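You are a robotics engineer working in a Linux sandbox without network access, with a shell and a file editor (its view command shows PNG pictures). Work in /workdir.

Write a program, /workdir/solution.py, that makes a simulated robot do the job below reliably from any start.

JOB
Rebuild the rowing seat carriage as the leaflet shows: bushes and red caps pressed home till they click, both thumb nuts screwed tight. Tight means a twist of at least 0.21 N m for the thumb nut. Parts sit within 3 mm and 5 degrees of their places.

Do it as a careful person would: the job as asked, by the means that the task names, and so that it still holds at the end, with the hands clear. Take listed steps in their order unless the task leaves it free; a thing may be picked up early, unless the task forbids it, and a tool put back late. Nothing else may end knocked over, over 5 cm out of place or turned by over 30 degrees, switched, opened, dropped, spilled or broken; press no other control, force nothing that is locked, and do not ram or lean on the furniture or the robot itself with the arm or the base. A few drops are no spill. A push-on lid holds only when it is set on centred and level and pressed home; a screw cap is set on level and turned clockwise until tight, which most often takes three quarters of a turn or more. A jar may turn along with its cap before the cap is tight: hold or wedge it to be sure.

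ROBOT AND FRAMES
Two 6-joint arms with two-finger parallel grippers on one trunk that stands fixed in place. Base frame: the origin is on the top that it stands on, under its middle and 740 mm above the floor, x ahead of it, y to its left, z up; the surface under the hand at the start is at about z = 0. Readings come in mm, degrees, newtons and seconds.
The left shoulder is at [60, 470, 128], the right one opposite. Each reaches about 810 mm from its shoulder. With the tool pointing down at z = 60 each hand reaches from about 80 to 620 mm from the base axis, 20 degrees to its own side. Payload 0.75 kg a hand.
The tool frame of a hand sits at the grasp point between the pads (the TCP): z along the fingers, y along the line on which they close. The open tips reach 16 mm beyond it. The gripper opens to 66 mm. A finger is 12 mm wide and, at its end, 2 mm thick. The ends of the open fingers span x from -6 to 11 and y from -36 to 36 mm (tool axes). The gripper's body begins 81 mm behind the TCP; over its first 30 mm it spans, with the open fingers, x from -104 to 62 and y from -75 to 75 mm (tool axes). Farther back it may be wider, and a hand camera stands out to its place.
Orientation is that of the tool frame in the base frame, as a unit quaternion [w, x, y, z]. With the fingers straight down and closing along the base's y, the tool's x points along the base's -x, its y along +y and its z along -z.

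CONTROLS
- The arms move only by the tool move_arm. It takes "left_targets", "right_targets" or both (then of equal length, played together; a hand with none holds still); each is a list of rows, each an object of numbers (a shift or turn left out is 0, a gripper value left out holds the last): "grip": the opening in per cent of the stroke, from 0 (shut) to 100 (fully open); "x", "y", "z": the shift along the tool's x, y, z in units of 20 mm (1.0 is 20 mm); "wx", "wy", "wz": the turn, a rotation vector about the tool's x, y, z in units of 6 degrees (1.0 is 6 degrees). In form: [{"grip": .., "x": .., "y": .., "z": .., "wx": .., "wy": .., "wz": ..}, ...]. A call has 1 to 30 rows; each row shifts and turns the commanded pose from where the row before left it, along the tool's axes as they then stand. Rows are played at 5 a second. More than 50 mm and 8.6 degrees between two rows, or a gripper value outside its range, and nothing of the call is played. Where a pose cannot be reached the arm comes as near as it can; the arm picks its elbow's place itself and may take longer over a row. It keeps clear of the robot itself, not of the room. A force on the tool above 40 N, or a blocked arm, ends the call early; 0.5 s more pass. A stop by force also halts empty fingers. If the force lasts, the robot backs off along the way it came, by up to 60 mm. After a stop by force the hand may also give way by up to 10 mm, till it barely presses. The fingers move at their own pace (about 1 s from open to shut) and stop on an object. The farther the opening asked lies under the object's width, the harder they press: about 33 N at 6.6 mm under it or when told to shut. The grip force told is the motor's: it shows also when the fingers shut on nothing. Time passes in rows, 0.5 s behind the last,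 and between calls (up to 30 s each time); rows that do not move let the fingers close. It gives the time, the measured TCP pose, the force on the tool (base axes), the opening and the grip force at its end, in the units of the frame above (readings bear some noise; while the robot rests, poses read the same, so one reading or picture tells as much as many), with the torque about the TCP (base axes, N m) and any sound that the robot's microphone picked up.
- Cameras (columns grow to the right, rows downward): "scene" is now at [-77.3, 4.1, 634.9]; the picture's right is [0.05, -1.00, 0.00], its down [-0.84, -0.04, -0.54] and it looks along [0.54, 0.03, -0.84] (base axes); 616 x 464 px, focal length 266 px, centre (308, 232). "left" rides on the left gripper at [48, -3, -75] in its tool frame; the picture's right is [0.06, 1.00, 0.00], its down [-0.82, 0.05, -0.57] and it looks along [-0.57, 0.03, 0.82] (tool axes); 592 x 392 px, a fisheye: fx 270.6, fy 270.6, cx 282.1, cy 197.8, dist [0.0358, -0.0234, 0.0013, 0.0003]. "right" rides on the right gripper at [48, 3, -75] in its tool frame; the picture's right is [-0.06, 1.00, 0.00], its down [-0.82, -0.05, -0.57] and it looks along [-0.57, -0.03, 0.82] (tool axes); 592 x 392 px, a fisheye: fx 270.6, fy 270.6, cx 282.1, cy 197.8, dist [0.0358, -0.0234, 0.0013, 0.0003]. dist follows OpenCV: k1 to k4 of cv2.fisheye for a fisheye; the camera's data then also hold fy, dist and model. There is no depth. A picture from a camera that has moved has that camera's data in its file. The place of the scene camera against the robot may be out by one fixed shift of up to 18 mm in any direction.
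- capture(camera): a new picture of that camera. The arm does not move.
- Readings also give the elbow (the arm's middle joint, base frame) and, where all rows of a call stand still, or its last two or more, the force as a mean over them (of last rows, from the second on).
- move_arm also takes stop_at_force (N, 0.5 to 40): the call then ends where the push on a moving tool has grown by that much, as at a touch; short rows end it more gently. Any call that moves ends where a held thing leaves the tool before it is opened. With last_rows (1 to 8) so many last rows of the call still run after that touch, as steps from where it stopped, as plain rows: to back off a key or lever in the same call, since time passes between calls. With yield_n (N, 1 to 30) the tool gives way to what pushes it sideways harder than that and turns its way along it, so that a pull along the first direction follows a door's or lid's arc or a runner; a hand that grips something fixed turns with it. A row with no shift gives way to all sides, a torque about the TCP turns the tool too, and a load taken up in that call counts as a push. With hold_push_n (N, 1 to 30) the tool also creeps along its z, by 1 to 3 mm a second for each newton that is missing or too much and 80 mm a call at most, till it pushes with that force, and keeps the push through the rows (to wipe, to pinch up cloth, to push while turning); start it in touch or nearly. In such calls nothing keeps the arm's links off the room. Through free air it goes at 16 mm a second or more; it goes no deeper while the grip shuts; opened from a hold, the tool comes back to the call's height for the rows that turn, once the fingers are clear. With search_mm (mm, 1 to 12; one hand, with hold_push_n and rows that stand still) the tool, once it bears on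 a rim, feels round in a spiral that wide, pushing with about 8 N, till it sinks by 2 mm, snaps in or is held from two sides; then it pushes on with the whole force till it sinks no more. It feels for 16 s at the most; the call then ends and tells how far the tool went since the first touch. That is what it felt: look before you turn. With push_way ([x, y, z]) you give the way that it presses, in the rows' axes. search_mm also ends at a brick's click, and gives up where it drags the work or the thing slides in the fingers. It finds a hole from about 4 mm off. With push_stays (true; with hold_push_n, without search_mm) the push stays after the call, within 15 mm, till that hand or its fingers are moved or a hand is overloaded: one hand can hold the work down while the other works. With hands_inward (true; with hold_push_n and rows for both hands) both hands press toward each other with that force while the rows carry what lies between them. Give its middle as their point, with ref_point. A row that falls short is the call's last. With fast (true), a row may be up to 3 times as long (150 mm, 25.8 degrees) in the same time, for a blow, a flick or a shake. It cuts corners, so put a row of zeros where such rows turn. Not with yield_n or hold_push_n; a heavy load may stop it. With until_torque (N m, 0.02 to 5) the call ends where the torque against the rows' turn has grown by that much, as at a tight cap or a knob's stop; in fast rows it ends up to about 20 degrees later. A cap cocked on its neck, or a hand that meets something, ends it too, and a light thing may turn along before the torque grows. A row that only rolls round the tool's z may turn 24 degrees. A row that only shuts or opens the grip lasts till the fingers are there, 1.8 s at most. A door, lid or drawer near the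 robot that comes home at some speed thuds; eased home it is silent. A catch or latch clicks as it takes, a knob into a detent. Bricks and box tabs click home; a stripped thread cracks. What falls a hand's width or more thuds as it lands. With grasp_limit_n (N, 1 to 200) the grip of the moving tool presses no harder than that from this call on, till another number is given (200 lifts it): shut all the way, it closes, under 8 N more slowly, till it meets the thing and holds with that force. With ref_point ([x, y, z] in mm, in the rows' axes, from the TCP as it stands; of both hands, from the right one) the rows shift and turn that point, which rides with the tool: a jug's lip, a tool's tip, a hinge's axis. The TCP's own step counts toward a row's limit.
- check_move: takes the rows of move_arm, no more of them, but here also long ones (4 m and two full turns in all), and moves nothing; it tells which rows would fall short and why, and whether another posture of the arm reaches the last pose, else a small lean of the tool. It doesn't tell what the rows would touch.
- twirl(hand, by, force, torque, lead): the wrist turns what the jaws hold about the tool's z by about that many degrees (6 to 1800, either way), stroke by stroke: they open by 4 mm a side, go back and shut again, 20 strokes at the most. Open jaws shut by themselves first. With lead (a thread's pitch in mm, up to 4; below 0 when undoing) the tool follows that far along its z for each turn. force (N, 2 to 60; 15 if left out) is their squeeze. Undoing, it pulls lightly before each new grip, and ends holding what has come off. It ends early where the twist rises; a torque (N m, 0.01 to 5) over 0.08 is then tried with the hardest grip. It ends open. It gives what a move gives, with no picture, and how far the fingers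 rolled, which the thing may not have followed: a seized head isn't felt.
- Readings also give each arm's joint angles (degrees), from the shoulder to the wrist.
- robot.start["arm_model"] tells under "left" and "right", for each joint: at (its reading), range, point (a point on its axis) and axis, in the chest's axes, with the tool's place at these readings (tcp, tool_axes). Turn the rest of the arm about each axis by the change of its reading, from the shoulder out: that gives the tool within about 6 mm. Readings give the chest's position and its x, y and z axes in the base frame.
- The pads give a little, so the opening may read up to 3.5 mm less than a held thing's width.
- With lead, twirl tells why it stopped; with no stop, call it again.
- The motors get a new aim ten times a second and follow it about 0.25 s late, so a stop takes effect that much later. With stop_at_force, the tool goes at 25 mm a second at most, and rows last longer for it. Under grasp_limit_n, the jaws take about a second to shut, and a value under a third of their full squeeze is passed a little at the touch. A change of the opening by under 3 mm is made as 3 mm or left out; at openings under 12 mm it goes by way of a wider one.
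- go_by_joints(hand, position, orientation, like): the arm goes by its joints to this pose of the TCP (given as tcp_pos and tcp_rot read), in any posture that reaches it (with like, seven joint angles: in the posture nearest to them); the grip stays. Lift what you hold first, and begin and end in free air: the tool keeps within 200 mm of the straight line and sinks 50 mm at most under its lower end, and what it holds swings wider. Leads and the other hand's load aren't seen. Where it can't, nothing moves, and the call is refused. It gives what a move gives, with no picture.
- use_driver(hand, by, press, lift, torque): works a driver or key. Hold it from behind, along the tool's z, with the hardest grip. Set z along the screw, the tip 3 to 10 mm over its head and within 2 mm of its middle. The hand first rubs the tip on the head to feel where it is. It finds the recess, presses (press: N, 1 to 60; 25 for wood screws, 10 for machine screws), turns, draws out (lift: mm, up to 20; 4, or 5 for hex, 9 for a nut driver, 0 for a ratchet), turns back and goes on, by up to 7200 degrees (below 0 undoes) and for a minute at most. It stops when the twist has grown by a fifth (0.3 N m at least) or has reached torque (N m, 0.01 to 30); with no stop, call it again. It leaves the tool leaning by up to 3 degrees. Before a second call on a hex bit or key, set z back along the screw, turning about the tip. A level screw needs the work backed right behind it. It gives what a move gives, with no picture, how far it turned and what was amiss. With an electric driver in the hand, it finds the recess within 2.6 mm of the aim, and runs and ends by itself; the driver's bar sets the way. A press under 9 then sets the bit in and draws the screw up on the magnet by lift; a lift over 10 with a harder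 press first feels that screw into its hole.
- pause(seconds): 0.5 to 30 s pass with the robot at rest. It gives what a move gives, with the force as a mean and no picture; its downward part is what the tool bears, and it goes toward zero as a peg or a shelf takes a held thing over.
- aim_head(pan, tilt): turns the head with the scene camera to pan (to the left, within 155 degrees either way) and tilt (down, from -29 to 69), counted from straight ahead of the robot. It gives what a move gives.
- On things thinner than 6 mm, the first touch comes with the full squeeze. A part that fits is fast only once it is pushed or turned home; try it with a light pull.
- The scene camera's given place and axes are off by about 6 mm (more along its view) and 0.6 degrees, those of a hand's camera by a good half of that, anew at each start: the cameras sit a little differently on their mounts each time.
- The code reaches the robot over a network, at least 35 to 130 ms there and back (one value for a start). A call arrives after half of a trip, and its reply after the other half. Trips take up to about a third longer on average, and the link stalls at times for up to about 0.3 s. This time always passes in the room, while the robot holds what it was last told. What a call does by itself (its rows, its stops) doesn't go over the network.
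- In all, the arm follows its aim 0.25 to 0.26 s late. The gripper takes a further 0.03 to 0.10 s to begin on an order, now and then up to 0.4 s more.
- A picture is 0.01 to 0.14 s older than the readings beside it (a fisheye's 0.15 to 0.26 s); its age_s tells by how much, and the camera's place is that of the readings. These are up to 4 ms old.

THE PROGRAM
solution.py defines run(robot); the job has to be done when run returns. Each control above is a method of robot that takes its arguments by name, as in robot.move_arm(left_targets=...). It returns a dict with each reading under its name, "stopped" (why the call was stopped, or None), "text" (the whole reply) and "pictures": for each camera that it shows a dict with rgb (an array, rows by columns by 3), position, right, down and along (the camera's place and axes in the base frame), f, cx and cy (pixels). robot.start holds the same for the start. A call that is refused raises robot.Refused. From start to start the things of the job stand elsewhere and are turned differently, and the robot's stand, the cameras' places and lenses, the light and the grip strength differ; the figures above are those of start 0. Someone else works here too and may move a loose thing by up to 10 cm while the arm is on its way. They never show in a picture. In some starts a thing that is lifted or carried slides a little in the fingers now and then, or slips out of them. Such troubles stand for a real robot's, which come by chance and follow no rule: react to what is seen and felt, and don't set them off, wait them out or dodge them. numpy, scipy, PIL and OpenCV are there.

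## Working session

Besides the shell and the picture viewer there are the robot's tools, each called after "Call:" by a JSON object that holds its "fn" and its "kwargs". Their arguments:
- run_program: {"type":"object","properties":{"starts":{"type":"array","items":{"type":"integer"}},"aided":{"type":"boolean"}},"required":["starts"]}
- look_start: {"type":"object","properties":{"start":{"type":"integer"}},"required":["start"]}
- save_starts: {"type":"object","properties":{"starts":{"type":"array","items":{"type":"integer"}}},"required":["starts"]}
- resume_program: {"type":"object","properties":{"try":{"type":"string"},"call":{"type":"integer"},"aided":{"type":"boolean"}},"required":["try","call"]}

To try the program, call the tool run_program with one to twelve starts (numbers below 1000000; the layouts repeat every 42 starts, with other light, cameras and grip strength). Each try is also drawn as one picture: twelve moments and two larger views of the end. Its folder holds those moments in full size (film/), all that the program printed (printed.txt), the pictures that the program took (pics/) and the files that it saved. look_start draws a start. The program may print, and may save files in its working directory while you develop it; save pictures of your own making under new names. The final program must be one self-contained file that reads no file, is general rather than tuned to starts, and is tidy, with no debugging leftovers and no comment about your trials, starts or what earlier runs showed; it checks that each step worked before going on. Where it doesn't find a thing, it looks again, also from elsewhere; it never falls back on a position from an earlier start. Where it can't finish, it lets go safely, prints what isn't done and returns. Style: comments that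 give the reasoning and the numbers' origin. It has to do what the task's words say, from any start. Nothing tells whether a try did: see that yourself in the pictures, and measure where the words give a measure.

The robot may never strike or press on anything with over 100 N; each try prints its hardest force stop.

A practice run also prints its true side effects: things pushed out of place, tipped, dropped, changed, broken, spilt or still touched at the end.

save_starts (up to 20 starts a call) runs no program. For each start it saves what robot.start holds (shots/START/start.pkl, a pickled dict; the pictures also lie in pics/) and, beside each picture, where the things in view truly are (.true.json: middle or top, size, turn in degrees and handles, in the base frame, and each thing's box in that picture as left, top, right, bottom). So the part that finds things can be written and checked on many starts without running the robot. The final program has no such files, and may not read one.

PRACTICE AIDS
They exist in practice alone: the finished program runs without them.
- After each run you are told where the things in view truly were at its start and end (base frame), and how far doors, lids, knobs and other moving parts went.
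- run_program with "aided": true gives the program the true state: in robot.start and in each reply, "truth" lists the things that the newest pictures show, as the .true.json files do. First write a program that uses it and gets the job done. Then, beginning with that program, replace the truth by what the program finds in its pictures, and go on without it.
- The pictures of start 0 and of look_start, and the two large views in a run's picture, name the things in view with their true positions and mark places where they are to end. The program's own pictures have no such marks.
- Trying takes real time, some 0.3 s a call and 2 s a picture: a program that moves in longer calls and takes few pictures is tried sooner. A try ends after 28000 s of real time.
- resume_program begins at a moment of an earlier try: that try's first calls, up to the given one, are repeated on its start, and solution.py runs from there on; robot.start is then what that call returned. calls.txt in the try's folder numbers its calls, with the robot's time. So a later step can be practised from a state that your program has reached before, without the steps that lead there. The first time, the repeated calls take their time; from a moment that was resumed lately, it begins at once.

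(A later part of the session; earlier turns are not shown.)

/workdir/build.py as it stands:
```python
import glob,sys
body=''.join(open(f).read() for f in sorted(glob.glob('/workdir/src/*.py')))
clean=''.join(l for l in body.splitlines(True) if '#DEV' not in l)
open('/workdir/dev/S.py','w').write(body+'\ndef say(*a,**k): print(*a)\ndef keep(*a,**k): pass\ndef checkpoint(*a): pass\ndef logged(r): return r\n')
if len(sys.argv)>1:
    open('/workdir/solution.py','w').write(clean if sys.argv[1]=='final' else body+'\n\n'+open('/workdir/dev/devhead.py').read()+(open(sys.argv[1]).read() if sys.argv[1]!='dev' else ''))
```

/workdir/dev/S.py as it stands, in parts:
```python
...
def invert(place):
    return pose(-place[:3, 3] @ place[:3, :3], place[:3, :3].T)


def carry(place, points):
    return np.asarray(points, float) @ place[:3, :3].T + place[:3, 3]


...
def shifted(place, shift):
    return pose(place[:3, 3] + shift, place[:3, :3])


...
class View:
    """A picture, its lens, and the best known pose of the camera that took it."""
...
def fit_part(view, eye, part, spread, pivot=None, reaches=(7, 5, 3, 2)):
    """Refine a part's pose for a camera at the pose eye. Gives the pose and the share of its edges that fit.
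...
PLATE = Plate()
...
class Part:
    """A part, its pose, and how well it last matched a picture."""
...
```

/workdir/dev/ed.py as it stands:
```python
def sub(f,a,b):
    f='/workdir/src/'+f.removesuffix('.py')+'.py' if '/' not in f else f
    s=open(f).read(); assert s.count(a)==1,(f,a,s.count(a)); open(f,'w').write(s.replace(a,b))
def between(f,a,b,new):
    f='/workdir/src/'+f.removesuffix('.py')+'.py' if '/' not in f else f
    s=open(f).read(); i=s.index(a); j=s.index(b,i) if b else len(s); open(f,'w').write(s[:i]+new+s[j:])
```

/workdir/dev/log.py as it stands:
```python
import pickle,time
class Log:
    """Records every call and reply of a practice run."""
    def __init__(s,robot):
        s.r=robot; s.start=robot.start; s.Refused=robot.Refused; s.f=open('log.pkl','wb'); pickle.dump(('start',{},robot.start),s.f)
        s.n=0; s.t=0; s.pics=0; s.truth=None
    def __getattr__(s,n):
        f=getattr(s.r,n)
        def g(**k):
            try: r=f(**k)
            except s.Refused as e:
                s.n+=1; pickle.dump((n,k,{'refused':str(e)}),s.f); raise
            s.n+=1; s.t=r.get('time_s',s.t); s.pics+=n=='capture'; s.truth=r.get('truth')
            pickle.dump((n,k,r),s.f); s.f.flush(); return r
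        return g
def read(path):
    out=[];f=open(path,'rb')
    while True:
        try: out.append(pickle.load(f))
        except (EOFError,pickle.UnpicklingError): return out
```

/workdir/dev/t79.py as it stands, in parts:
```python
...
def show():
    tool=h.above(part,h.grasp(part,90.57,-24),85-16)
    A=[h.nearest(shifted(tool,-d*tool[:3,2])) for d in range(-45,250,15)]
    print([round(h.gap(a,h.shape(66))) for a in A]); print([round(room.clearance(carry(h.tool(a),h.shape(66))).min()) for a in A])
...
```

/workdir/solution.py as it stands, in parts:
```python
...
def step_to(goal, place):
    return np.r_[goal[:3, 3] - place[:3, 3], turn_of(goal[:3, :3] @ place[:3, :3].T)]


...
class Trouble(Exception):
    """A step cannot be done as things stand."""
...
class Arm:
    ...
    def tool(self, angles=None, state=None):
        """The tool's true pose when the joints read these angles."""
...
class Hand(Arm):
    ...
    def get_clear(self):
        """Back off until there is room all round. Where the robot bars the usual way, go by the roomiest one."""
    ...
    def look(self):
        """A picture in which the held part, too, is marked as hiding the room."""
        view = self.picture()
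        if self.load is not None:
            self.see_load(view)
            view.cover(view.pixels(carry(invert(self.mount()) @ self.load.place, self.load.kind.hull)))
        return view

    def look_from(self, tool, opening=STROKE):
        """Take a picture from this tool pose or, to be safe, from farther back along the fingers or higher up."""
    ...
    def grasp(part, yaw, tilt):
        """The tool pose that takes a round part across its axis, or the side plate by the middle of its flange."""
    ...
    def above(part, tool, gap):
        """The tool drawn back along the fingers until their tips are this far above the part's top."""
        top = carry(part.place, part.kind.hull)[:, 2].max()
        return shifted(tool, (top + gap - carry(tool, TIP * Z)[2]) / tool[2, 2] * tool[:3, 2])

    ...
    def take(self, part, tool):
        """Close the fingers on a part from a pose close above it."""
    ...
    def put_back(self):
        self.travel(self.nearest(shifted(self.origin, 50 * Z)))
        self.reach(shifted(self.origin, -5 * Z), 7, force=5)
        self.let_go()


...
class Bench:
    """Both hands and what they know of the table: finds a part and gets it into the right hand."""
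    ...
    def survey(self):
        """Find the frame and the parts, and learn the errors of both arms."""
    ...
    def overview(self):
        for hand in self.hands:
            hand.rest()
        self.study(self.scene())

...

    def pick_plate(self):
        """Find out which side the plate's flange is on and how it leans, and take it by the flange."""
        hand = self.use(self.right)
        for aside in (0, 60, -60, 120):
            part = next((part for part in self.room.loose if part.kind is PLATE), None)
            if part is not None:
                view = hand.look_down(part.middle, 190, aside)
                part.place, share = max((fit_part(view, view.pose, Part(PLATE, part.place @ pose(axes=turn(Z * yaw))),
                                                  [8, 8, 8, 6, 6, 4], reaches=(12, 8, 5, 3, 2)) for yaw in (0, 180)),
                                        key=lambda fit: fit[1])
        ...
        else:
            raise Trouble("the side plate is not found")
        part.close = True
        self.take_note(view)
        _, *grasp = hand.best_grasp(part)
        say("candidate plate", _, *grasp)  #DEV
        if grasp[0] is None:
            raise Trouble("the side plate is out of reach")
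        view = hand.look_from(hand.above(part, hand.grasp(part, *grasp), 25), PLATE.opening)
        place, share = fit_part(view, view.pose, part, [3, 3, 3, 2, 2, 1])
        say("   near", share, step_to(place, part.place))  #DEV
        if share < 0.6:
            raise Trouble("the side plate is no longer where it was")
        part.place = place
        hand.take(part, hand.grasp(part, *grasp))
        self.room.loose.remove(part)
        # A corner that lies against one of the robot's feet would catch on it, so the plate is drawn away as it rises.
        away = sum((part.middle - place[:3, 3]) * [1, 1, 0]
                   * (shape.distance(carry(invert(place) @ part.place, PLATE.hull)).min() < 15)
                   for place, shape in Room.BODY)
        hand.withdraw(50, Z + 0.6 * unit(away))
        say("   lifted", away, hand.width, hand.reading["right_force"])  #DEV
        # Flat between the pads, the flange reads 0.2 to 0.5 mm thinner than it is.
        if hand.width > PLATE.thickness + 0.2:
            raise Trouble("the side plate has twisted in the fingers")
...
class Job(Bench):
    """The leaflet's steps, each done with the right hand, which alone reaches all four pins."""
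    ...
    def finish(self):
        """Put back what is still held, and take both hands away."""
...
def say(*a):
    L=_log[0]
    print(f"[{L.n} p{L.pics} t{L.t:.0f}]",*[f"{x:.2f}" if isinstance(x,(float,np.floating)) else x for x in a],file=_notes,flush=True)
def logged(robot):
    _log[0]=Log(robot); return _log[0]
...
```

View /workdir/tmp/a.png

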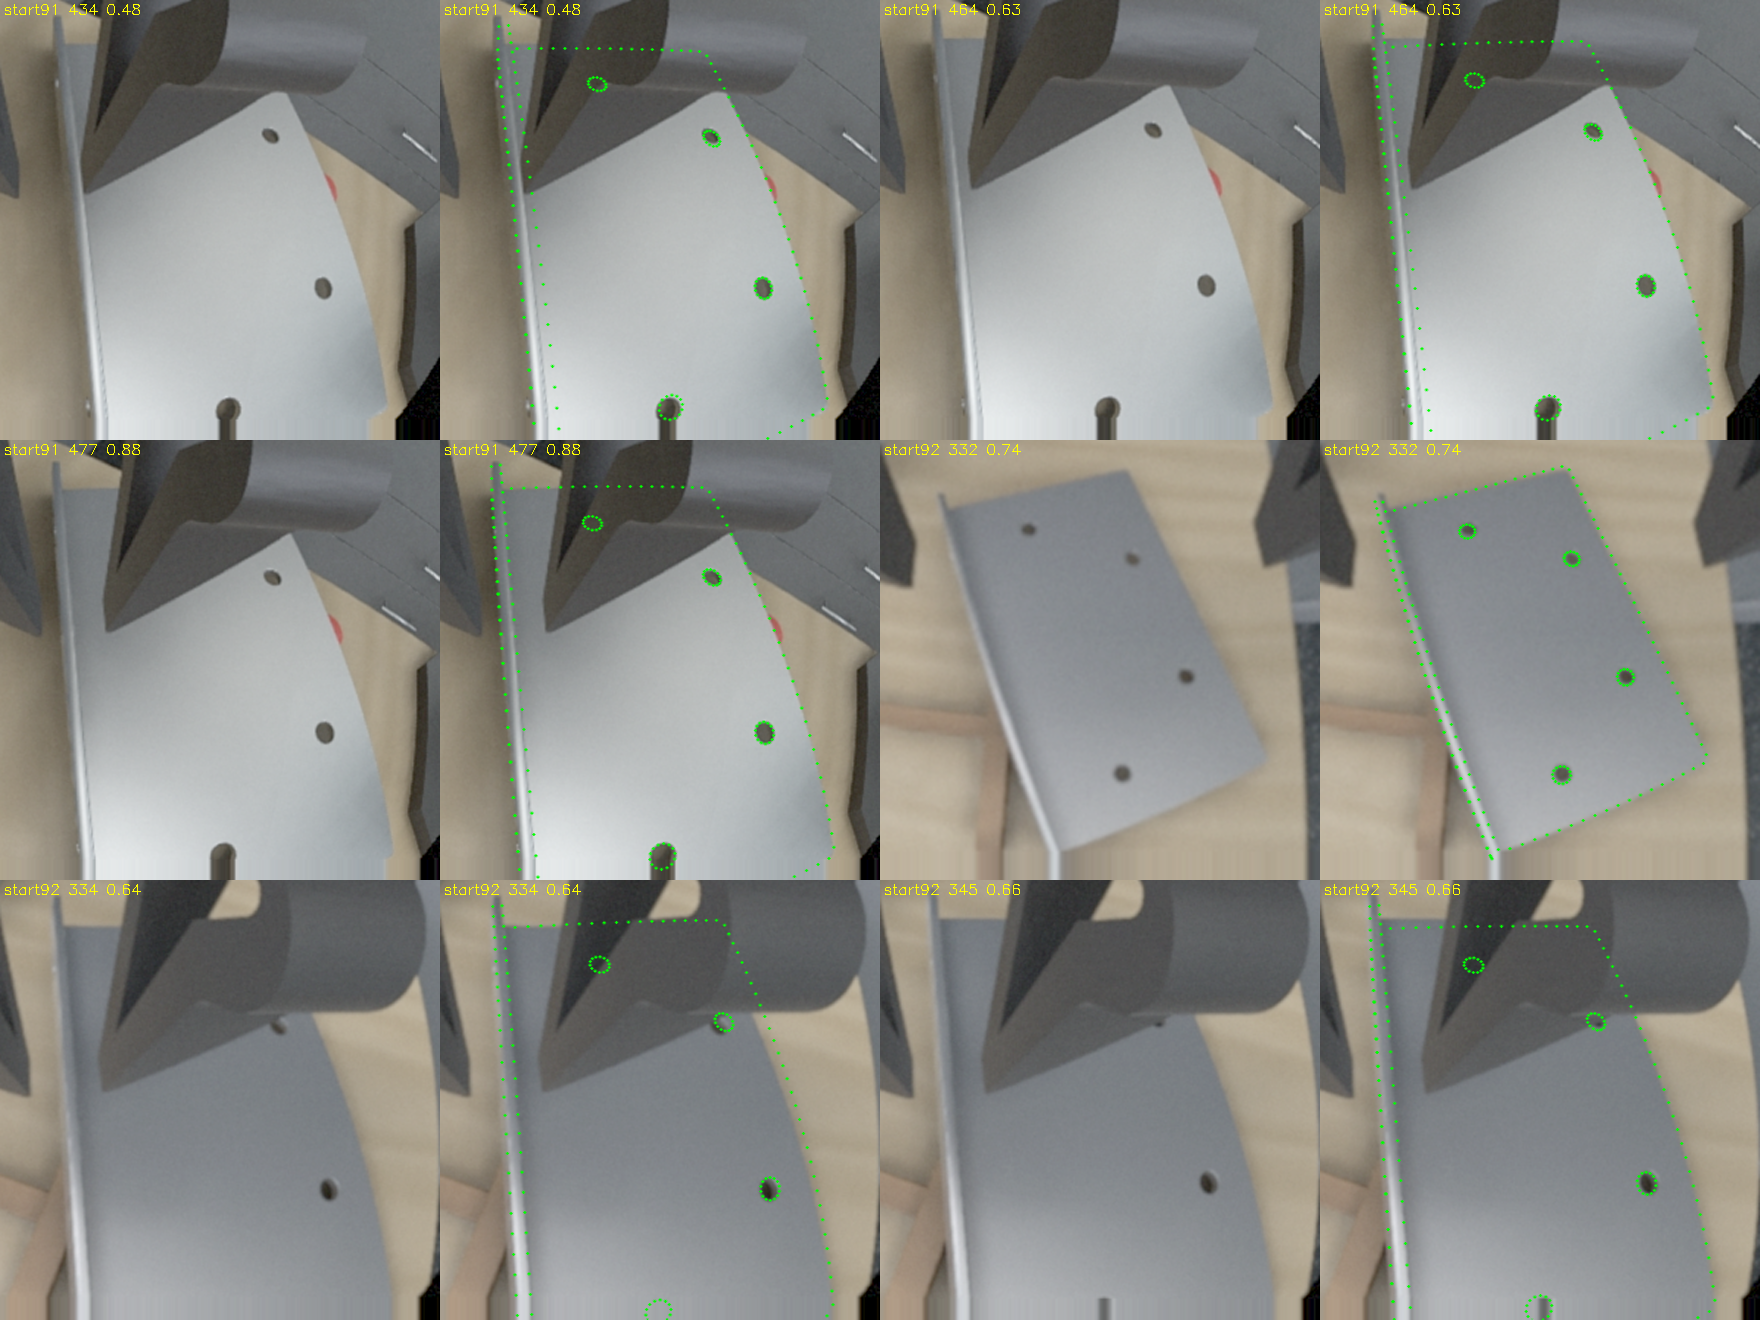

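```bash
cd /workdir/dev; cat > t105.py <<'E'
from replay import *
import glob,pickle,os
out=[]
for d in sorted(glob.glob('/workdir/runs/02[5-9]_*')+glob.glob('/workdir/runs/03*')):
    if not os.path.exists(d+'/kept.pkl') or 'candidate plate' not in open(d+'/notes.txt').read(): continue
    ks=[k for k in read(d+'/kept.pkl') if k['tag']=='part' and k['kind']=='side plate' and list(k['spread'])==[3,3,3,2,2,1]]
    if not ks: continue
    L=read(d+'/log.pkl')
    for k in ks:
        (c,p),=L[k['n']][2]['pictures'].items()
        out.append((os.path.basename(d),p,k))
    del L
pickle.dump(out,open('/workdir/tmp/plate_near.pkl','wb')); print(len(out))
E
time python3 t105.py
```

```text
94
real	0m8.401s
user	0m4.437s
sys	0m2.576s
```

```bash
cd /workdir/dev; cat > t106.py <<'E'
from replay import *
import pickle,time
D=pickle.load(open('/workdir/tmp/plate_near.pkl','rb'))
def view(p,k):
    v=View(p); v.pose=k['pose']; v.usable=np.unpackbits(k['usable'])[:v.usable.size].reshape(v.usable.shape).astype(np.float32); return v
fl=[57,0,22]
for run,p,k in D:
    v=view(p,k); part=Part(PLATE,k['place']); t=time.time()
    fits=[]
    for d in [np.zeros(3),*(3*np.eye(3)),*(-3*np.eye(3))]:
        pl,sh=fit_part(v,v.pose,Part(PLATE,shifted(part.place,d)),[4,4,4,3,3,1.5])
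        fits.append((sh,pl))
    sh,pl=max(fits,key=lambda f:f[0])
    print(run[1:],k['n'],f"old {k['share']:.2f} new {sh:.2f} first {fits[0][0]:.2f}", 'flange new-old',invert(pl)[:3,:3]@(carry(pl,fl)-carry(k['result'],fl)),'new-prior',carry(pl,fl)-carry(k['place'],fl),f"{time.time()-t:.1f}")
E
python3 t106.py
```

```text
25_start27 364 old 0.87 new 1.00 first 0.87 flange new-old [2.83 1.52 0.49] new-prior [-2.82 -0.7   0.4 ] 0.5
25_start33 366 old 0.75 new 0.77 first 0.75 flange new-old [ 0.01  0.04 -0.03] new-prior [-1.54  0.19  0.11] 0.7
25_start38 378 old 0.74 new 0.76 first 0.72 flange new-old [ 0.02 -0.14  0.23] new-prior [-0.37  0.81  4.36] 0.8
25_start41 364 old 0.72 new 0.72 first 0.72 flange new-old [-0.   -0.02  0.14] new-prior [ 0.03 -0.47  2.21] 0.8
25_start43 303 old 0.95 new 0.95 first 0.95 flange new-old [ 0.   -0.    0.05] new-prior [-2.09  1.04  2.08] 0.6
25_start44 349 old 0.83 new 0.83 first 0.83 flange new-old [-0.    0.01 -0.01] new-prior [0.05 0.19 0.82] 0.6
25_start46 378 old 1.00 new 1.00 first 1.00 flange new-old [ 0.01  0.03 -0.05] new-prior [-2.02 -0.64 -2.47] 0.8
25_start48 384 old 0.57 new 0.76 first 0.59 flange new-old [ 1.39 -1.81  0.56] new-prior [-1.87 -1.25  3.21] 0.7
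25_start48 390 old 0.65 new 0.66 first 0.64 flange new-old [-0.03  0.07  0.11] new-prior [-5.47 -1.39  2.15] 0.8
26_start38 395 old 0.71 new 0.72 first 0.72 flange new-old [ 0.01 -0.16  0.49] new-prior [-0.15 -1.    5.61] 0.8
26_start41 397 old 0.78 new 0.78 first 0.78 flange new-old [0.   0.04 0.05] new-prior [-0.2   0.    1.02] 0.7
26_start42 392 old 0.97 new 0.99 first 0.99 flange new-old [0.01 0.01 0.02] new-prior [0.79 0.52 1.05] 0.5
26_start45 348 old 0.97 new 0.97 first 0.97 flange new-old [ 0.   -0.    0.02] new-prior [-0.85 -0.37  0.49] 0.5
26_start47 376 old 0.72 new 0.80 first 0.75 flange new-old [ 0.35 -0.69  3.18] new-prior [-1.33 -1.86  4.74] 0.7
26_start49 416 old 0.60 new 0.63 first 0.62 flange new-old [-0.2  -0.15  2.86] new-prior [-3.6  -1.25  4.72] 0.7
26_start50 347 old 0.69 new 0.70 first 0.70 flange new-old [ 0.01 -0.13  0.18] new-prior [1.14 2.02 2.98] 0.7
26_start51 330 old 0.89 new 0.89 first 0.89 flange new-old [ 0.   -0.01  0.06] new-prior [-0.07  1.68  3.16] 0.6
26_start52 342 old 0.79 new 0.89 first 0.85 flange new-old [ 0.12  0.05 -1.77] new-prior [-3.41 -1.69  1.82] 0.6
26_start53 416 old 0.77 new 0.78 first 0.77 flange new-old [-0.01  0.05 -0.05] new-prior [-1.36  0.79  0.53] 0.7
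26_start54 405 old 0.85 new 0.86 first 0.83 flange new-old [-0.01 -0.02 -0.12] new-prior [-0.5   0.09  2.7 ] 0.7
26_start55 331 old 0.81 new 0.86 first 0.81 flange new-old [ 0.25 -0.61  0.12] new-prior [0.52 0.63 1.99] 0.5
27_start45 394 old 0.89 new 0.98 first 0.89 flange new-old [2.8  1.26 0.43] new-prior [-3.36 -0.91 -0.09] 0.5
27_start48 392 old 0.72 new 0.73 first 0.70 flange new-old [-0.03  0.03  0.13] new-prior [-4.56 -2.75  2.79] 0.8
27_start53 392 old 0.92 new 0.93 first 0.92 flange new-old [ 0.01  0.   -0.05] new-prior [-1.38  0.64  0.43] 0.6
27_start56 432 old 0.82 new 0.83 first 0.75 flange new-old [ 0.05 -0.04 -0.13] new-prior [1.35 1.39 2.29] 0.6
27_start57 364 old 0.78 new 0.84 first 0.76 flange new-old [-0.13 -0.11  0.4 ] new-prior [-0.7   2.81  2.69] 0.7
27_start58 329 old 0.78 new 0.80 first 0.78 flange new-old [ 0.16  0.17 -0.38] new-prior [0.03 2.26 2.48] 0.8
27_start59 384 old 1.00 new 1.00 first 1.00 flange new-old [-0.   -0.03  0.04] new-prior [-3.97  0.84  0.79] 0.5
27_start60 399 old 0.92 new 0.91 first 0.89 flange new-old [ 0.01 -0.04  1.41] new-prior [ 0.14 -0.28  7.  ] 0.5
27_start61 366 old 0.94 new 0.94 first 0.94 flange new-old [ 0.   -0.    0.03] new-prior [ 0.51 -0.2   2.36] 0.5
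27_start62 355 old 0.90 new 0.90 first 0.90 flange new-old [ 0.01 -0.01  0.03] new-prior [-0.23  0.44  2.15] 0.6
27_start63 348 old 0.83 new 0.88 first 0.85 flange new-old [ 0.03 -0.12  0.31] new-prior [0.13 0.63 1.18] 0.6
27_start64 351 old 0.91 new 0.77 first 0.75 flange new-old [0.5  0.8  0.96] new-prior [-0.04 -0.06  2.63] 0.8
28_start48 22 old 0.88 new 0.88 first 0.83 flange new-old [-0.   -0.02  0.1 ] new-prior [ 0.55 -1.3   1.68] 0.6
28_start48 42 old 0.76 new 0.77 first 0.76 flange new-old [0.   0.   0.18] new-prior [ 0.07 -1.63  2.63] 0.7
28_start48 66 old 0.02 new 0.62 first 0.00 flange new-old [24.77 -3.49 -2.62] new-prior [18.98 17.86 -3.47] 0.7
28_start48 72 old 0.82 new 0.83 first 0.83 flange new-old [-0.   -0.    0.03] new-prior [ 0.47 -1.44  1.05] 0.5
28_start48 90 old 0.82 new 0.82 first 0.82 flange new-old [-0.   -0.01  0.05] new-prior [ 0.97 -1.09  1.36] 0.7
28_start48 108 old 0.84 new 0.86 first 0.86 flange new-old [-0.    0.01  0.04] new-prior [ 0.71 -1.05  0.96] 0.6
28_start6 22 old 0.75 new 0.75 first 0.74 flange new-old [ 0.01 -0.32 -1.21] new-prior [-2.42  0.92 -0.75] 0.8
28_start6 43 old 0.74 new 0.73 first 0.68 flange new-old [-0.79  2.28  0.11] new-prior [-2.18  1.    1.13] 0.8
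28_start6 61 old 0.80 new 0.80 first 0.80 flange new-old [ 0.04 -0.01 -0.4 ] new-prior [-0.51  0.6  -0.22] 0.7
28_start6 79 old 0.00 new 0.18 first 0.00 flange new-old [ 14.07 -13.5   -1.43] new-prior [19.39  2.35 -0.89] 0.7
28_start6 85 old 0.72 new 0.79 first 0.73 flange new-old [1.65 2.44 2.59] new-prior [0.53 0.49 3.54] 0.7
28_start6 105 old 0.89 new 0.99 first 0.97 flange new-old [ 0.53 -0.4   0.3 ] new-prior [2.11 1.2  1.9 ] 0.6
28_start90 22 old 0.75 new 0.76 first 0.75 flange new-old [ 0.   -0.01 -0.09] new-prior [ 0.36 -0.3   0.93] 0.7
28_start90 44 old 0.73 new 0.74 first 0.74 flange new-old [-0.   -0.04  0.1 ] new-prior [ 0.68 -0.2   1.38] 0.7
28_start90 64 old 0.82 new 0.83 first 0.82 flange new-old [ 0.01 -0.12  0.44] new-prior [ 0.72 -0.16  2.12] 0.4
28_start90 83 old 0.74 new 0.77 first 0.72 flange new-old [-0.    0.06 -0.4 ] new-prior [0.67 0.21 1.57] 0.7
28_start90 102 old 0.84 new 0.84 first 0.84 flange new-old [ 0.   -0.03  0.09] new-prior [ 0.14 -0.06 -0.16] 0.5
28_start90 121 old 0.75 new 0.77 first 0.75 flange new-old [-0.   -0.04  0.05] new-prior [0.57 0.27 0.41] 0.7
29_start45 366 old 0.81 new 0.95 first 0.82 flange new-old [2.92 1.49 0.52] new-prior [-2.9  -1.13 -0.37] 0.6
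29_start48 396 old 0.58 new 0.64 first 0.62 flange new-old [-0.54 -1.17  0.46] new-prior [-4.62 -2.8  -0.12] 0.7
29_start48 402 old 0.68 new 0.70 first 0.66 flange new-old [-0.    0.05  0.11] new-prior [-5.19 -2.    2.84] 0.7
29_start54 391 old 0.83 new 0.89 first 0.83 flange new-old [ 0.01 -0.22  1.44] new-prior [-1.96  0.24  3.36] 0.5
29_start56 408 old 0.84 new 0.86 first 0.81 flange new-old [ 0.11 -0.13 -0.05] new-prior [0.58 2.06 3.12] 0.5
29_start62 347 old 0.79 new 0.81 first 0.80 flange new-old [-0.18  0.45 -0.86] new-prior [-0.96 -1.22  0.79] 0.7
29_start66 343 old 0.76 new 0.84 first 0.81 flange new-old [-0.   -0.01  0.49] new-prior [-1.11  1.7   2.45] 0.7
29_start67 464 old 0.84 new 0.86 first 0.84 flange new-old [ 0.   -0.01 -0.02] new-prior [-1.13 -0.47  1.73] 0.5
29_start68 372 old 0.83 new 0.83 first 0.83 flange new-old [0.   0.01 0.07] new-prior [-1.03  0.89  2.6 ] 0.5
29_start69 387 old 0.94 new 0.95 first 0.95 flange new-old [ 0.01 -0.01 -0.  ] new-prior [-5.56 -0.76  0.26] 0.6
29_start70 430 old 0.76 new 0.78 first 0.78 flange new-old [-0.02  0.12  0.3 ] new-prior [-2.53  1.63  5.72] 0.7
29_start90 424 old 0.85 new 0.86 first 0.84 flange new-old [0.01 0.01 0.04] new-prior [-2.26 -1.66  4.36] 0.7
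32_start113 382 old 0.92 new 0.93 first 0.93 flange new-old [ 0.01  0.03 -0.03] new-prior [ 0.04 -2.18  1.89] 0.7
32_start114 332 old 0.91 new 0.91 first 0.91 flange new-old [-0.   -0.03  0.01] new-prior [ 2.05 -0.77  0.59] 0.5
32_start115 397 old 0.80 new 0.82 first 0.80 flange new-old [0.72 1.11 0.41] new-prior [0.53 2.24 3.75] 0.6
32_start116 368 old 0.83 new 0.84 first 0.81 flange new-old [0.01 0.01 0.07] new-prior [-2.59  0.36  1.21] 0.7
32_start118 416 old 0.89 new 0.92 first 0.89 flange new-old [ 0.05 -0.08 -0.57] new-prior [-1.27 -1.53  0.61] 0.5
32_start119 393 old 0.83 new 0.88 first 0.83 flange new-old [ 0.57 -0.89  0.38] new-prior [1.37 1.57 1.96] 0.5
32_start120 325 old 0.85 new 0.86 first 0.86 flange new-old [-0.   -0.02  0.05] new-prior [-0.63  1.28  4.13] 0.5
32_start121 366 old 0.81 new 0.99 first 0.83 flange new-old [ 0.07 -0.28  0.76] new-prior [-1.36  0.69  1.77] 0.6
32_start123 385 old 0.81 new 0.82 first 0.81 flange new-old [-0.   -0.02  0.06] new-prior [0.32 0.89 1.63] 0.7
32_start124 416 old 0.96 new 0.99 first 0.97 flange new-old [ 0.07  0.01 -0.83] new-prior [0.61 0.51 1.36] 0.5
32_start85 326 old 0.84 new 0.84 first 0.84 flange new-old [-0.   -0.05  0.11] new-prior [-1.35  1.1   1.09] 0.5
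32_start86 355 old 0.87 new 0.88 first 0.87 flange new-old [0.   0.01 0.08] new-prior [-0.04  0.58  1.87] 0.5
33_start100 335 old 0.89 new 0.89 first 0.89 flange new-old [ 0.   -0.    0.03] new-prior [-1.22  1.27  1.68] 0.5
33_start101 387 old 0.92 new 0.93 first 0.93 flange new-old [ 0.    0.   -0.02] new-prior [-2.73  0.21  0.81] 0.8
33_start102 375 old 0.79 new 0.84 first 0.80 flange new-old [-0.01  0.01  0.44] new-prior [-2.57  1.11  6.39] 0.7
33_start103 420 old 0.87 new 0.86 first 0.86 flange new-old [-0.   -0.01  0.01] new-prior [-0.34  0.09  1.22] 0.6
33_start88 367 old 0.84 new 0.84 first 0.84 flange new-old [ 0.01 -0.04  0.03] new-prior [-1.57  4.47  0.53] 0.6
33_start89 407 old 0.73 new 0.74 first 0.72 flange new-old [-0.01 -0.09  0.5 ] new-prior [0.49 1.19 3.29] 0.7
33_start91 434 old 0.48 new 0.54 first 0.53 flange new-old [-0.45  0.63 -2.16] new-prior [-7.48 -2.62  0.41] 0.7
33_start91 440 old 0.59 new 0.62 first 0.61 flange new-old [-0.13 -0.11  0.15] new-prior [-7.14 -2.94  1.34] 0.8
33_start91 446 old 0.59 new 0.66 first 0.60 flange new-old [ 2.32 -0.27  5.87] new-prior [-4.47 -0.97  6.13] 0.7
33_start91 452 old 0.59 new 0.62 first 0.59 flange new-old [-0.08  0.13  0.25] new-prior [-7.26 -2.5   1.84] 0.7
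33_start91 458 old 0.56 new 0.72 first 0.53 flange new-old [ 1.73 -0.82  7.91] new-prior [-3.58 -1.    7.1 ] 0.7
33_start91 464 old 0.63 new 0.62 first 0.52 flange new-old [ 0.02 -0.04 -0.58] new-prior [-6.66 -1.8  -1.85] 0.7
33_start91 477 old 0.88 new 0.88 first 0.88 flange new-old [ 0.01 -0.05  0.22] new-prior [-4.31 -1.09  5.83] 0.8
33_start92 334 old 0.64 new 0.73 first 0.54 flange new-old [-0.1  -1.78 -2.07] new-prior [ 1.82  1.53 -4.85] 0.8
33_start92 345 old 0.66 new 0.67 first 0.62 flange new-old [-1.96  0.46  6.91] new-prior [ 2.25 -1.74  5.96] 0.8
33_start93 323 old 0.81 new 0.96 first 0.82 flange new-old [ 0.42 -1.05  1.22] new-prior [-0.49  1.    3.8 ] 0.5
33_start94 342 old 0.85 new 0.98 first 0.85 flange new-old [1.69 0.74 0.64] new-prior [-1.88 -1.81  1.4 ] 0.6
33_start97 366 old 0.80 new 0.89 first 0.77 flange new-old [ 0.44 -0.24 -0.59] new-prior [-0.39  1.08  1.07] 0.6
33_start99 373 old 0.67 new 0.74 first 0.70 flange new-old [-1.26  0.75 -2.13] new-prior [ 1.71 -0.74 -0.09] 0.8
```

```bash
cd /workdir; sed -n 1,270p src/60_hand.py
```

```text
# ------------------------------------------------------------------ handling

class Hand(Arm):
    """An arm that keeps clear of the room while it looks, takes and puts down."""

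    MARGIN = 18.0       # kept from everything on the way; fast moves stray by about 10 mm
    TOUCH = 8.0         # the force that tells a touch from the joints' friction
    TILTS = -40, 48     # with the fingertips on the table, a greater tilt brings a camera down on it

    def __init__(self, robot, hand, room):
        super().__init__(robot, hand, room.belief)
        self.room = room
        self.origin = None      # the tool pose at which the held part was taken,
        self.as_taken = None    # and the part's pose in the tool's axes just then
        # High over its own side of the table, out of the way of the scene camera and the other arm.
        self.home = self.chain.angles(pose(self.chain.shoulder * [1, 1, 0] + [170, 0, 330], leaning(0)))

    @property
    def carried(self):
        """The held part, in the base's axes."""
        return Part(self.load.kind, self.tool() @ self.load.place)

    def shape(self, opening):
        points = gripper_points(round(opening))
        return points if self.load is None else np.vstack([points, carry(self.load.place, self.load.kind.hull)])

    def gap(self, angles, points, floor=0.0):
        """How near these tool points, or the forearm's underside, come to anything."""
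        elbow, wrist, _ = self.chain.links(angles)
        points = np.vstack([carry(self.tool(angles), points), np.linspace(wrist, elbow, 10) - 35 * Z])
        return min(self.room.clearance(points).min(), points[:, 2].min() - floor)

    def nearest(self, tool, like=0.0):
        """The joint readings for a true pose, or for the nearest one within reach, without a full turn from 'like'."""
        read = tool @ invert(self.tool(self.chain.angles(tool))) @ self.chain.pose(self.chain.angles(tool))
        angles = self.solve(shifted(tool, self.chain.drawn_in(read)))
        return np.clip(like + wrap(angles - like), self.chain.low, self.chain.high)

    def route(self, goal, points):
        """Stations on the way to these joint readings: up, across as low as is safe, and down."""
        far = max(length(self.tool(goal)[:3, 3] - self.tool()[:3, 3]) / 22, abs(goal - self.angles).max() / 9)
        times = np.linspace(0, 1, int(far) + 3)
        direct = self.angles + times[:, None] * (goal - self.angles)
        # On a long way the empty hand passes over the tallest part, since any of them may have been moved.
        floor = SEAT_ROLLER.height if self.load is None and len(times) > 6 else 0

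        def station(index, lift, pull):
            tool, t = self.tool(direct[index]), times[index]
            inward = unit((self.chain.shoulder - tool[:3, 3]) * [1, 1, 0])
            return self.nearest(shifted(tool, lift * Z + pull * min(4 * t, 4 - 4 * t, 1) * inward), direct[index])

        for pull in (0, 70, 140, 210):
            lifts = [next((lift for lift in range(0, 300, 15)
                           if self.gap(station(index, lift, pull), points, floor) >= self.MARGIN), None)
                     for index in range(1, len(times) - 1)]
            if None not in lifts:
                break
        else:
            raise Trouble("no free way for the arm")
        # Each height is reached a station early and left a station late, and the way never dips in between.
        lifts = np.array([0, 0, *lifts, 0, 0])
        lifts = np.maximum.reduce([lifts[:-2], lifts[1:-1], lifts[2:]])
        lifts = np.minimum(np.maximum.accumulate(lifts), np.maximum.accumulate(lifts[::-1])[::-1])
        way = [(0, lifts[0] / 2), *enumerate(lifts), (-1, lifts[-1] / 2)]
        return [station(index, lift, pull) for index, lift in way] + [goal]

    def travel(self, goal, opening=None):
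        """Go to these joint readings through free air."""
        opening = opening if self.load is None else None
        if abs(goal - self.angles).max() < 1 and abs((opening or self.width) - self.width) < 3:
            return
        points = self.shape(max(opening or 0, self.width))
        if not self.sure and self.gap(self.angles, points) > 8:
            self.jump(self.angles)
        if not self.swing(self.route(goal, points), opening=opening):
            raise Trouble(self.reading["stopped"])

    def rest(self):
        self.travel(self.home)

    def settle(self, goal, tolerance=0.6):
        """Go straight to a near pose, then set right by the wrist what the large joints have missed."""
        if not self.sure:
            self.jump(self.angles)
        aim, leans = goal, (1.0, 0.0)
        for _ in range(6):
            if not self.slide(aim, 8, leans):
                raise Trouble(self.reading["stopped"])
            miss = carry(goal, self.focus) - carry(self.tool(), self.focus)
            say("   settle", miss, step_to(goal, self.tool())[3:])  #DEV
            high_enough = abs(miss[2]) < 3.5
            if high_enough and length(miss[:2]) < tolerance:
                return
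            aim, leans = shifted(goal, -miss[2] * high_enough * Z), (self.LEAN, self.LEAN)
            tolerance += 0.2
        if length(miss) > 8:
            raise Trouble("the arm does not get where it should")

    def lowered(self, angles, depth):
        """These joint readings, after the shoulder alone has brought the tool down by so much."""
        return angles + np.eye(6)[1] * np.degrees(depth / (500 * self.chain.levers(angles)[0]))

    def raised(self, tool, height):
        """The pose from which the shoulder alone brings the tool down to this one."""
        return self.tool(self.lowered(self.solve(tool), -height))

    def reach(self, goal, enough, force=TOUCH):
        """Go straight toward a pose until something is touched. Gives the way left to go along the tool.

        The joints' friction can feign a touch or hold the arm short, so it goes on for as long
        as it gets any farther and more than 'enough' is left.
        """
        left = np.inf
        for _ in range(6):
            self.slide(goal, pace=5, stop_at_force=force)
            miss = carry(goal, self.focus) - carry(self.tool(), self.focus)
            left, before = miss @ goal[:3, 2], left
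            say("   reach", miss, step_to(goal, self.tool())[3:], self.reading[self.hand + "_force"], (self.reading["stopped"] or "")[:5], *[l for l in self.reading["text"].splitlines() if "heard" in l])  #DEV
            self.check_load()
            if self.clicked or left < enough or left > before - 1:
                break
        return left

    def sink(self, seconds, **options):
        """Let the held part go straight down, by some 15 mm a second, for as far as it gives way to a light push."""
        here, below = self.chain.pose(self.angles), self.chain.pose(self.solve(shifted(self.tool(), -40 * Z)))
        way = unit(carry(invert(here), below[:3, 3]))
        self.play([{}] * round(5 * seconds), hold_push_n=8, push_way=way.tolist(), **options)
        say("   search" if options else "   sink", self.reading["stopped"], self.reading[self.hand + "_force"], *[l for l in self.reading["text"].splitlines() if "first touch" in l or "heard" in l], invert(self.belief.frame())[:3] @ self.carried.place[:, 3], self.carried.axis * 57.3)  #DEV
        self.check_load()

    def feel_for_pin(self):
        self.sink(0.6, search_mm=4)

    def withdraw(self, distance, way=None):
        """Back off along the fingers or, with a load, straight up."""
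        tool = self.tool()
        if way is None:
            way = -tool[:3, 2] if self.load is None else Z
        if not self.slide(self.tool(self.nearest(shifted(tool, distance * way), self.angles))):
            raise Trouble(self.reading["stopped"])

    def get_clear(self):
        """Back off until there is room all round. Where the robot bars the usual way, go by the roomiest one."""
        for _ in range(4):
            points = self.shape(self.width)
            if self.gap(self.angles, points) < self.MARGIN:
                try:
                    self.withdraw(30)
                except Trouble:
                    self.withdraw(30, max(unit(spokes(8) + Z), key=lambda way: self.room.clearance(
                        carry(shifted(self.tool(), 15 * way), points)).min()))

    def awkwardness(self, tool, points, skip=None, back=(0, 15, 40)):
        """A cost for working at this pose, from the joints' limits and the room left round the gripper."""
        line = [shifted(tool, -distance * tool[:3, 2]) for distance in back]
        angles = [self.solve(line[0], 1), self.solve(line[-1], 1)]
        slack = min(map(self.chain.slack, angles))
        barred = any(length(step_to(tool, other) * [0.4, 0.4, 0.2, 1, 1, 1]) < 28 for other in self.barred)
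        if slack < 1 or barred or abs(angles[0][5] - angles[1][5]) > 90:
            return np.inf
        gap = self.room.clearance(np.array([carry(place, points) for place in line]), skip).min()
        roll = abs(angles[0][5]) / 300 + abs(angles[0][5] - self.angles[5]) / 500
        return 2 * ramp(slack, 14, 0) ** 2 + roll + (max(12 - gap, 0) / 5) ** 2 + 8 * ramp(gap, 5.5, 1)

    # -------------------------------------------------------------- looking

    def look(self):
        """A picture in which the held part, too, is marked as hiding the room."""
        view = self.picture()
        if self.load is not None:
            self.see_load(view)
            view.cover(view.pixels(carry(invert(self.mount()) @ self.load.place, self.load.kind.hull)))
        return view

    def look_from(self, tool, opening=STROKE):
        """Take a picture from this tool pose or, to be safe, from farther back along the fingers or higher up."""
        points, best = self.shape(opening), (np.inf, None)
        for shift in [*np.outer(range(0, 250, 15), -tool[:3, 2]), *np.outer(range(15, 400, 15), Z)]:
            if length(shift) < best[0]:
                angles = self.nearest(shifted(tool, shift))
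                gap = self.gap(angles, points)
                # Beside something tall no height gives the full margin, and a third of it has to do.
                cost = length(shift) + 8 * max(self.MARGIN - gap, 0)
                best = (cost, angles) if gap > self.MARGIN / 3 and cost < best[0] else best
        if best[1] is not None:
            self.travel(best[1], opening)
        return self.look()

    def look_down(self, point, height, aside=0.0):
        """A picture of a point's surroundings from above. The camera sees best a little ahead of the fingers."""
        axes = leaning(heading(point - self.chain.shoulder) + aside)
        return self.look_from(pose(point + axes @ [0.2 * height, 0, -height], axes))

    def fit_load(self, view):
        """The held part's pose in the fingers, and the share of its edges that fit.

        It can slide along the fingers and turn about their closing line.
        """
        load, pivot = self.load, pose([PAD_X, 0, TIP - 5])
        # The plate's weight also twists it in the pads, and a knob turns until two of its ribs lie on each.
        spread = np.array([1.5, 0.3, 1.5, 3 if load.kind is PLATE else 0.5, 1.3, 6 if load.kind.flutes else 0.4])
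        held = invert(pivot) @ self.as_taken
        squared = Part(load.kind, nudge(pivot, step_to(load.place @ invert(held), pivot) * (spread > 1)) @ held)
        place, share = fit_part(view, self.mount(), squared, spread, pivot[:3, 3])
        # A larger slide is believed only if it fits clearly better and leaves the part between the fingertips.
        for scale, reaches in (([2, 1, 2, 1.5, 4, 1], (7, 5, 3, 2)), ([3.5, 1, 3.5, 3, 12, 1], (20, 12, 5, 3, 2))):
            if share < 0.78:
                wider = fit_part(view, self.mount(), squared, spread * scale, pivot[:3, 3], reaches)
                if wider[1] > share + 0.12 and load.kind.distance(carry(invert(wider[0]), [PAD_X, 0, TIP - 2])) < 2:
                    place, share = wider
        return place, share

    def see_load(self, view):
        """Learn how the part sits in the fingers and, if it may have fallen before, which way up it is."""
        self.check_load()
        load = self.load
        place, share = self.fit_load(view)
        if load.kind in self.room.upset and share > 0.45 and wrong_end(view, self.mount(), load.kind, place):
            say("   wrong end in the fingers", share)  #DEV
            load.place = self.as_taken = Part(load.kind, self.as_taken).turned(180 * Y)
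            place, share = self.fit_load(view)
        say("   load", load.kind.name, share, place[:3, 3], place[:3, 2] * 57.3, self.width)  #DEV
        if share > 0.45:
            load.place, load.close = place, True
        elif load.kind is PLATE and not load.close:
            raise Trouble("the side plate is not seen in the fingers")

    def see_frame(self, view):
        """Refine the belief from the outline of the frame. True if it was seen."""
        belief, lid = self.belief, self.room.lid
        view = view.without(self.room.silhouettes(view, self.room.on_frame()))
        strength = any_change if lid else to_wood

        def edges_of(place):
            return covered_edges(place, lid.place) if lid else DECK_EDGES

        def place_of(state):
            return invert(self.camera(state)) @ belief.frame(state)

        start = search_edges(view, edges_of(place_of(belief.mean)), place_of, belief.mean, belief.cov, greyness(view))
        fit = max((fit_edges(view, edges_of, place_of, belief.mean, belief.cov, (4, 2.5, 1.5), strength, state)
                   for state in (start, belief.mean)), key=lambda fit: fit.share)
        before = invert(belief.frame()) @ self.tool()  #DEV
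        keep("frame", view, eye=view.pose, result=invert(place_of(fit.state)), share=fit.share)  #DEV
        if fit.share > 0.52:
            belief.mean, belief.cov = fit.state, fit.cov
        say("   frame", self.hand, fit.share, fit.count, step_to(invert(belief.frame()) @ self.tool(), before))  #DEV
        return fit.share > 0.52

    def get_bearings(self):
        """Look at the frame from several postures, which shows the errors of the joints."""
        seen = 0
        for yaw, tilt in ((0, 0), (-45, 10), (45, 25)):
            middle = carry(self.belief.frame(), DECK * Z)
            for more in range(0, 45, 5):
                axes = leaning(heading(middle - self.chain.shoulder) + yaw, tilt + more)
                tool = pose(middle - (150 + more) * axes[:, 2], axes)
                if self.chain.slack(self.solve(tool)) > 3:
                    break
            self.belief.loosen("frame", [0.2, 0.2, 0.1])
            seen += self.see_frame(self.look_from(tool))
        if seen < 2:
            raise Trouble(f"the {self.hand} hand's camera does not find the frame")

    # -------------------------------------------------------------- taking and putting down

    @staticmethod
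```

```bash
cd /workdir/dev; for f in x7 x8 x9 x10; do echo "== $f"; cat $f.py; done; cat ed.py
```

```text
== x7
def run(robot):
    robot0=robot; robot=logged(robot); job=Job(robot)
    for h in job.hands: h.jump(h.home)
    h=job.right; rng=np.random.default_rng(0); out=[]
    def check(tools,op):
        rows=[]; at=h.command
        for tool in tools:
            step=step_to(tool,at); own=step.reshape(2,3)@at[:3,:3]/[[20],[6]]; at=tool
            rows.append(dict(zip(("x","y","z","wx","wy","wz"),own.ravel().tolist()),grip=op/.66))
        try: r=robot0.check_move(right_targets=rows)
        except robot.Refused as e: return 'REFUSED '+str(e)
        return r['text']
    while len(out)<1500:
        mast=len(out)%3==2; op=rng.choice([30,45,66])
        if mast: p=turn(Z*rng.uniform(-100,100))@X*rng.uniform(70,190)
        else: p=h.chain.shoulder*[1,1,0]+turn(Z*rng.uniform(-20,100))@X*rng.uniform(115,200)
        p[2]=rng.choice([rng.uniform(15,45),rng.uniform(15,130)])
        tool=pose(p,leaning(rng.uniform(0,360),rng.choice([0,0,12,-12,24,-24,36,-40,48])))
        q=h.chain.angles(tool)
        if h.chain.slack(q)<1: continue
        pts=carry(tool,gripper_points(op))
        if not mast and length((pts-h.chain.shoulder)[pts[:,2]<150][:,:2]).min()<45: continue
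        if mast and not -10<min(s.distance(carry(invert(pl),pts)).min() for pl,s in Room.MAST)<35: continue
        up=h.chain.angles(h.tool(h.nearest(shifted(tool,120*Z+60*unit(p*[1,1,0]-(0 if mast else h.chain.shoulder*[1,1,0]))),q)))
        t=check([h.chain.pose(h.home+s*(up-h.home)) for s in(.25,.5,.75,1)]+[tool],op)
        out.append((mast,op,tool,t))
    pickle.dump(out,open('zone.pkl','wb'))
== x8
# forced drops: the fingers open a little in the middle of a carry
import random
_do,_play=Job.do,Arm.play
_plan={}
def _do2(job,step):
    r=_plan.setdefault('r',random.Random(int(abs(job.robot.start['left_tcp_pos'][0])*1000+job.robot.start['right_tcp_pos'][1]*10)))
    _plan['armed']=r.random()<DROP.get(step.kind.name,.5); _plan['skip']=r.choice([0,0,1])*(step.kind is PLATE)
    _do(job,step)
def _play2(h,rows,**o):
    if _plan.get('armed') and h.load is not None and not o and len(rows)>=(5 if h.load.kind is PLATE else 8):
        if _plan['skip']: _plan['skip']-=1; return _play(h,rows,**o)
        _plan['armed']=False; i=_plan['r'].randrange(1,min(len(rows),28)-1); rows=[dict(w) for w in rows[:i+2]]
        rows[i]['grip']=min((h.width+12)/.66,100)
        h.robot.move_arm(**{h.hand+'_targets':rows}); r=h.robot.move_arm(**{h.hand+'_targets':[{'grip':0}]})
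        r['stopped']='the held thing left the tool'; h.note(r); h.lose_command(); say('DROP',h.load.kind.name,h.carried.middle); return False
    return _play(h,rows,**o)
Job.do,Arm.play=_do2,_play2
DROP={'side plate':0,'spacer ring':.35,'guide roller':.35,'spacer sleeve':.4,'thumb nut':.7,'push cap':.7,'bronze bush':.6,'seat roller':.6}
== x9

# snap thresholds under a straight push; grasps of the side plate
def _truth(job,name):
    T=job.robot.truth or []
    return [(t['centre'],t['tilt']) for t in T if name in t['name'] and t['centre'][2]>30]
def _caps(job):
    hand=job.right
    for step in STEPS[-2:]:
        job.mounted,job.home,job.tried,job.turned=None,False,[],0.
        job.fetch(CAP); yaw=job.aim(step)
        hand.reach(job.holding_at(step,step.seat+step.proud-3,yaw),4,force=6)
        if hand.carried.place[2,3]>step.pin.top-2: job.feel_for_pin(8)
        say('SET',hand.clicked,_truth(job,'cap'))
        hand.load=None; job.mount(step); hand.grip(29); hand.withdraw(30); hand.look()
        top=step.seat+CAP.height
        yaw=job.best_yaw(step,lambda yaw:job.tips_at(step,top,yaw),6,())
        hand.travel(hand.nearest(job.tips_at(step,top+28,yaw)),6)
        hand.settle(hand.raised(job.tips_at(step,top+step.proud,yaw),7))
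        path=hand.line_to(job.tips_at(step,top+2,yaw),4); hand.follow(path[1:]); seat=path[-1]
        levers=-np.degrees(slopes(lambda a:hand.tool(a)@pose(hand.focus),seat)[2])/1000
        hand.clicked=False
        for F in (8,14,18,22,26,30,34,38):
            ok=hand.follow([seat+(F-2)*levers/hand.STIFFNESS,seat+F*levers/hand.STIFFNESS,seat+F*levers/hand.STIFFNESS])
            say('PUSH',F,hand.clicked,hand.reading['right_force'],(hand.reading['stopped'] or '')[20:80],hand.width,carry(invert(job.belief.frame())@hand.tool(),TIP*Z+PAD_X*X)-[step.pin.x,step.pin.y,0],_truth(job,'cap'))
            if not ok or hand.clicked: break
        hand.withdraw(20)
        for F in (30,45,55):
            if F>30 and hand.clicked: break
            hand.settle(hand.raised(job.tips_at(step,top+step.proud,yaw),7))
            hand.bear_down(job.tips_at(step,top,yaw),F)
            say('BEAR',F,hand.clicked,hand.reading['right_force'],(hand.reading['stopped'] or '')[20:80],hand.width,_truth(job,'cap'))
            hand.withdraw(20)
def _plate(job):
    hand=job.right; grasp=Hand.grasp
    for dz,dy in ((0,0),(2,0),(4,0),(0,3),(0,-3),(0,0)):
        def g(part,yaw,tilt):
            t=grasp(part,yaw,tilt)
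            return shifted(t,dz*part.axis+dy*part.place[:3,1]) if part.kind is PLATE else t
        Hand.grasp=staticmethod(g)
        try:
            job.pick_plate(); w=hand.width; f=hand.reading['right_force']; t=_truth(job,'plate')
            hand.withdraw(30); hand.picture()
            say('PLATE',dz,dy,w,f,t,hand.width,hand.reading['right_force'],_truth(job,'side plate'))
            try: hand.look()
            except Trouble: pass
            hand.put_back(); job.overview()
        except Trouble as e: say('TROUBLE',e); job.overview()
    Hand.grasp=staticmethod(grasp)
def _run(robot):
    robot=logged(robot); job=Job(robot); job.survey()
    flat=any(t['name']=='side plate' and t['centre'][2]<13 for t in robot.start['truth'])
    if flat: _plate(job)
    else: _caps(job)
    job.finish()
== x10

STEPS[:]=[STEPS[i] for i in (0,1,2,3,13,14)]
def sub(f,a,b):
    f='/workdir/src/'+f.removesuffix('.py')+'.py' if '/' not in f else f
    s=open(f).read(); assert s.count(a)==1,(f,a,s.count(a)); open(f,'w').write(s.replace(a,b))
def between(f,a,b,new):
    f='/workdir/src/'+f.removesuffix('.py')+'.py' if '/' not in f else f
    s=open(f).read(); i=s.index(a); j=s.index(b,i) if b else len(s); open(f,'w').write(s[:i]+new+s[j:])
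```

```bash
cd /workdir; cp -r src src_run033; cd dev; python3 - <<'E'
from ed import *
between('70_job','        view = hand.look_from(hand.above(part, hand.grasp(part, *grasp), 25), PLATE.opening)\n','        hand.take(part, hand.grasp(part, *grasp))\n        self.room.loose.remove(part)\n        # A corner','''        self.measure_plate(part, hand.above(part, hand.grasp(part, *grasp), 25))
''')
sub('70_job','''    def pick_plate(self):
''','''    def measure_plate(self, part, tool):
        """Refine the plate's pose from above its flange and, in doubt, from farther back, where both ends show."""
        fits = []
        for back in (0, 45):
            view = self.right.look_from(shifted(tool, back * tool[:3, 0]), PLATE.opening)
            # Seen edge-on, the flange shows a false edge beside each true one, so the fit starts from several places.
            fits += [fit_part(view, view.pose, Part(PLATE, shifted(part.place, shift)), [3, 3, 3, 2, 2, 1])
                     for shift in (0 * Z, *3 * np.eye(3), *-3 * np.eye(3))]
            place, share = max(fits, key=lambda fit: fit[1])
            say("   near", share, step_to(place, part.place), [round(float(f[1]), 2) for f in fits[-7:]])  #DEV
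            if share > self.ENOUGH:
                break
        if share < 0.55:
            raise Trouble("the side plate is no longer where it was")
        part.place = place

    ENOUGH = 0.75

    def pick_plate(self):
''')
E
cat > x11.py <<'E'

Bench.ENOUGH=2
def _run(robot):
    robot=logged(robot); job=Job(robot); job.survey(); hand=job.right
    for i in range(2):
        try:
            job.pick_plate(); hand.look(); hand.put_back(); job.overview()
        except Trouble as e:
            say('TROUBLE',e); hand.get_clear()
            if hand.load is not None: hand.put_back()
            job.overview()
    job.finish()
E
cd ..; python3 build.py dev/x11.py; python3 -m py_compile solution.py
```

```text
(no output)
```

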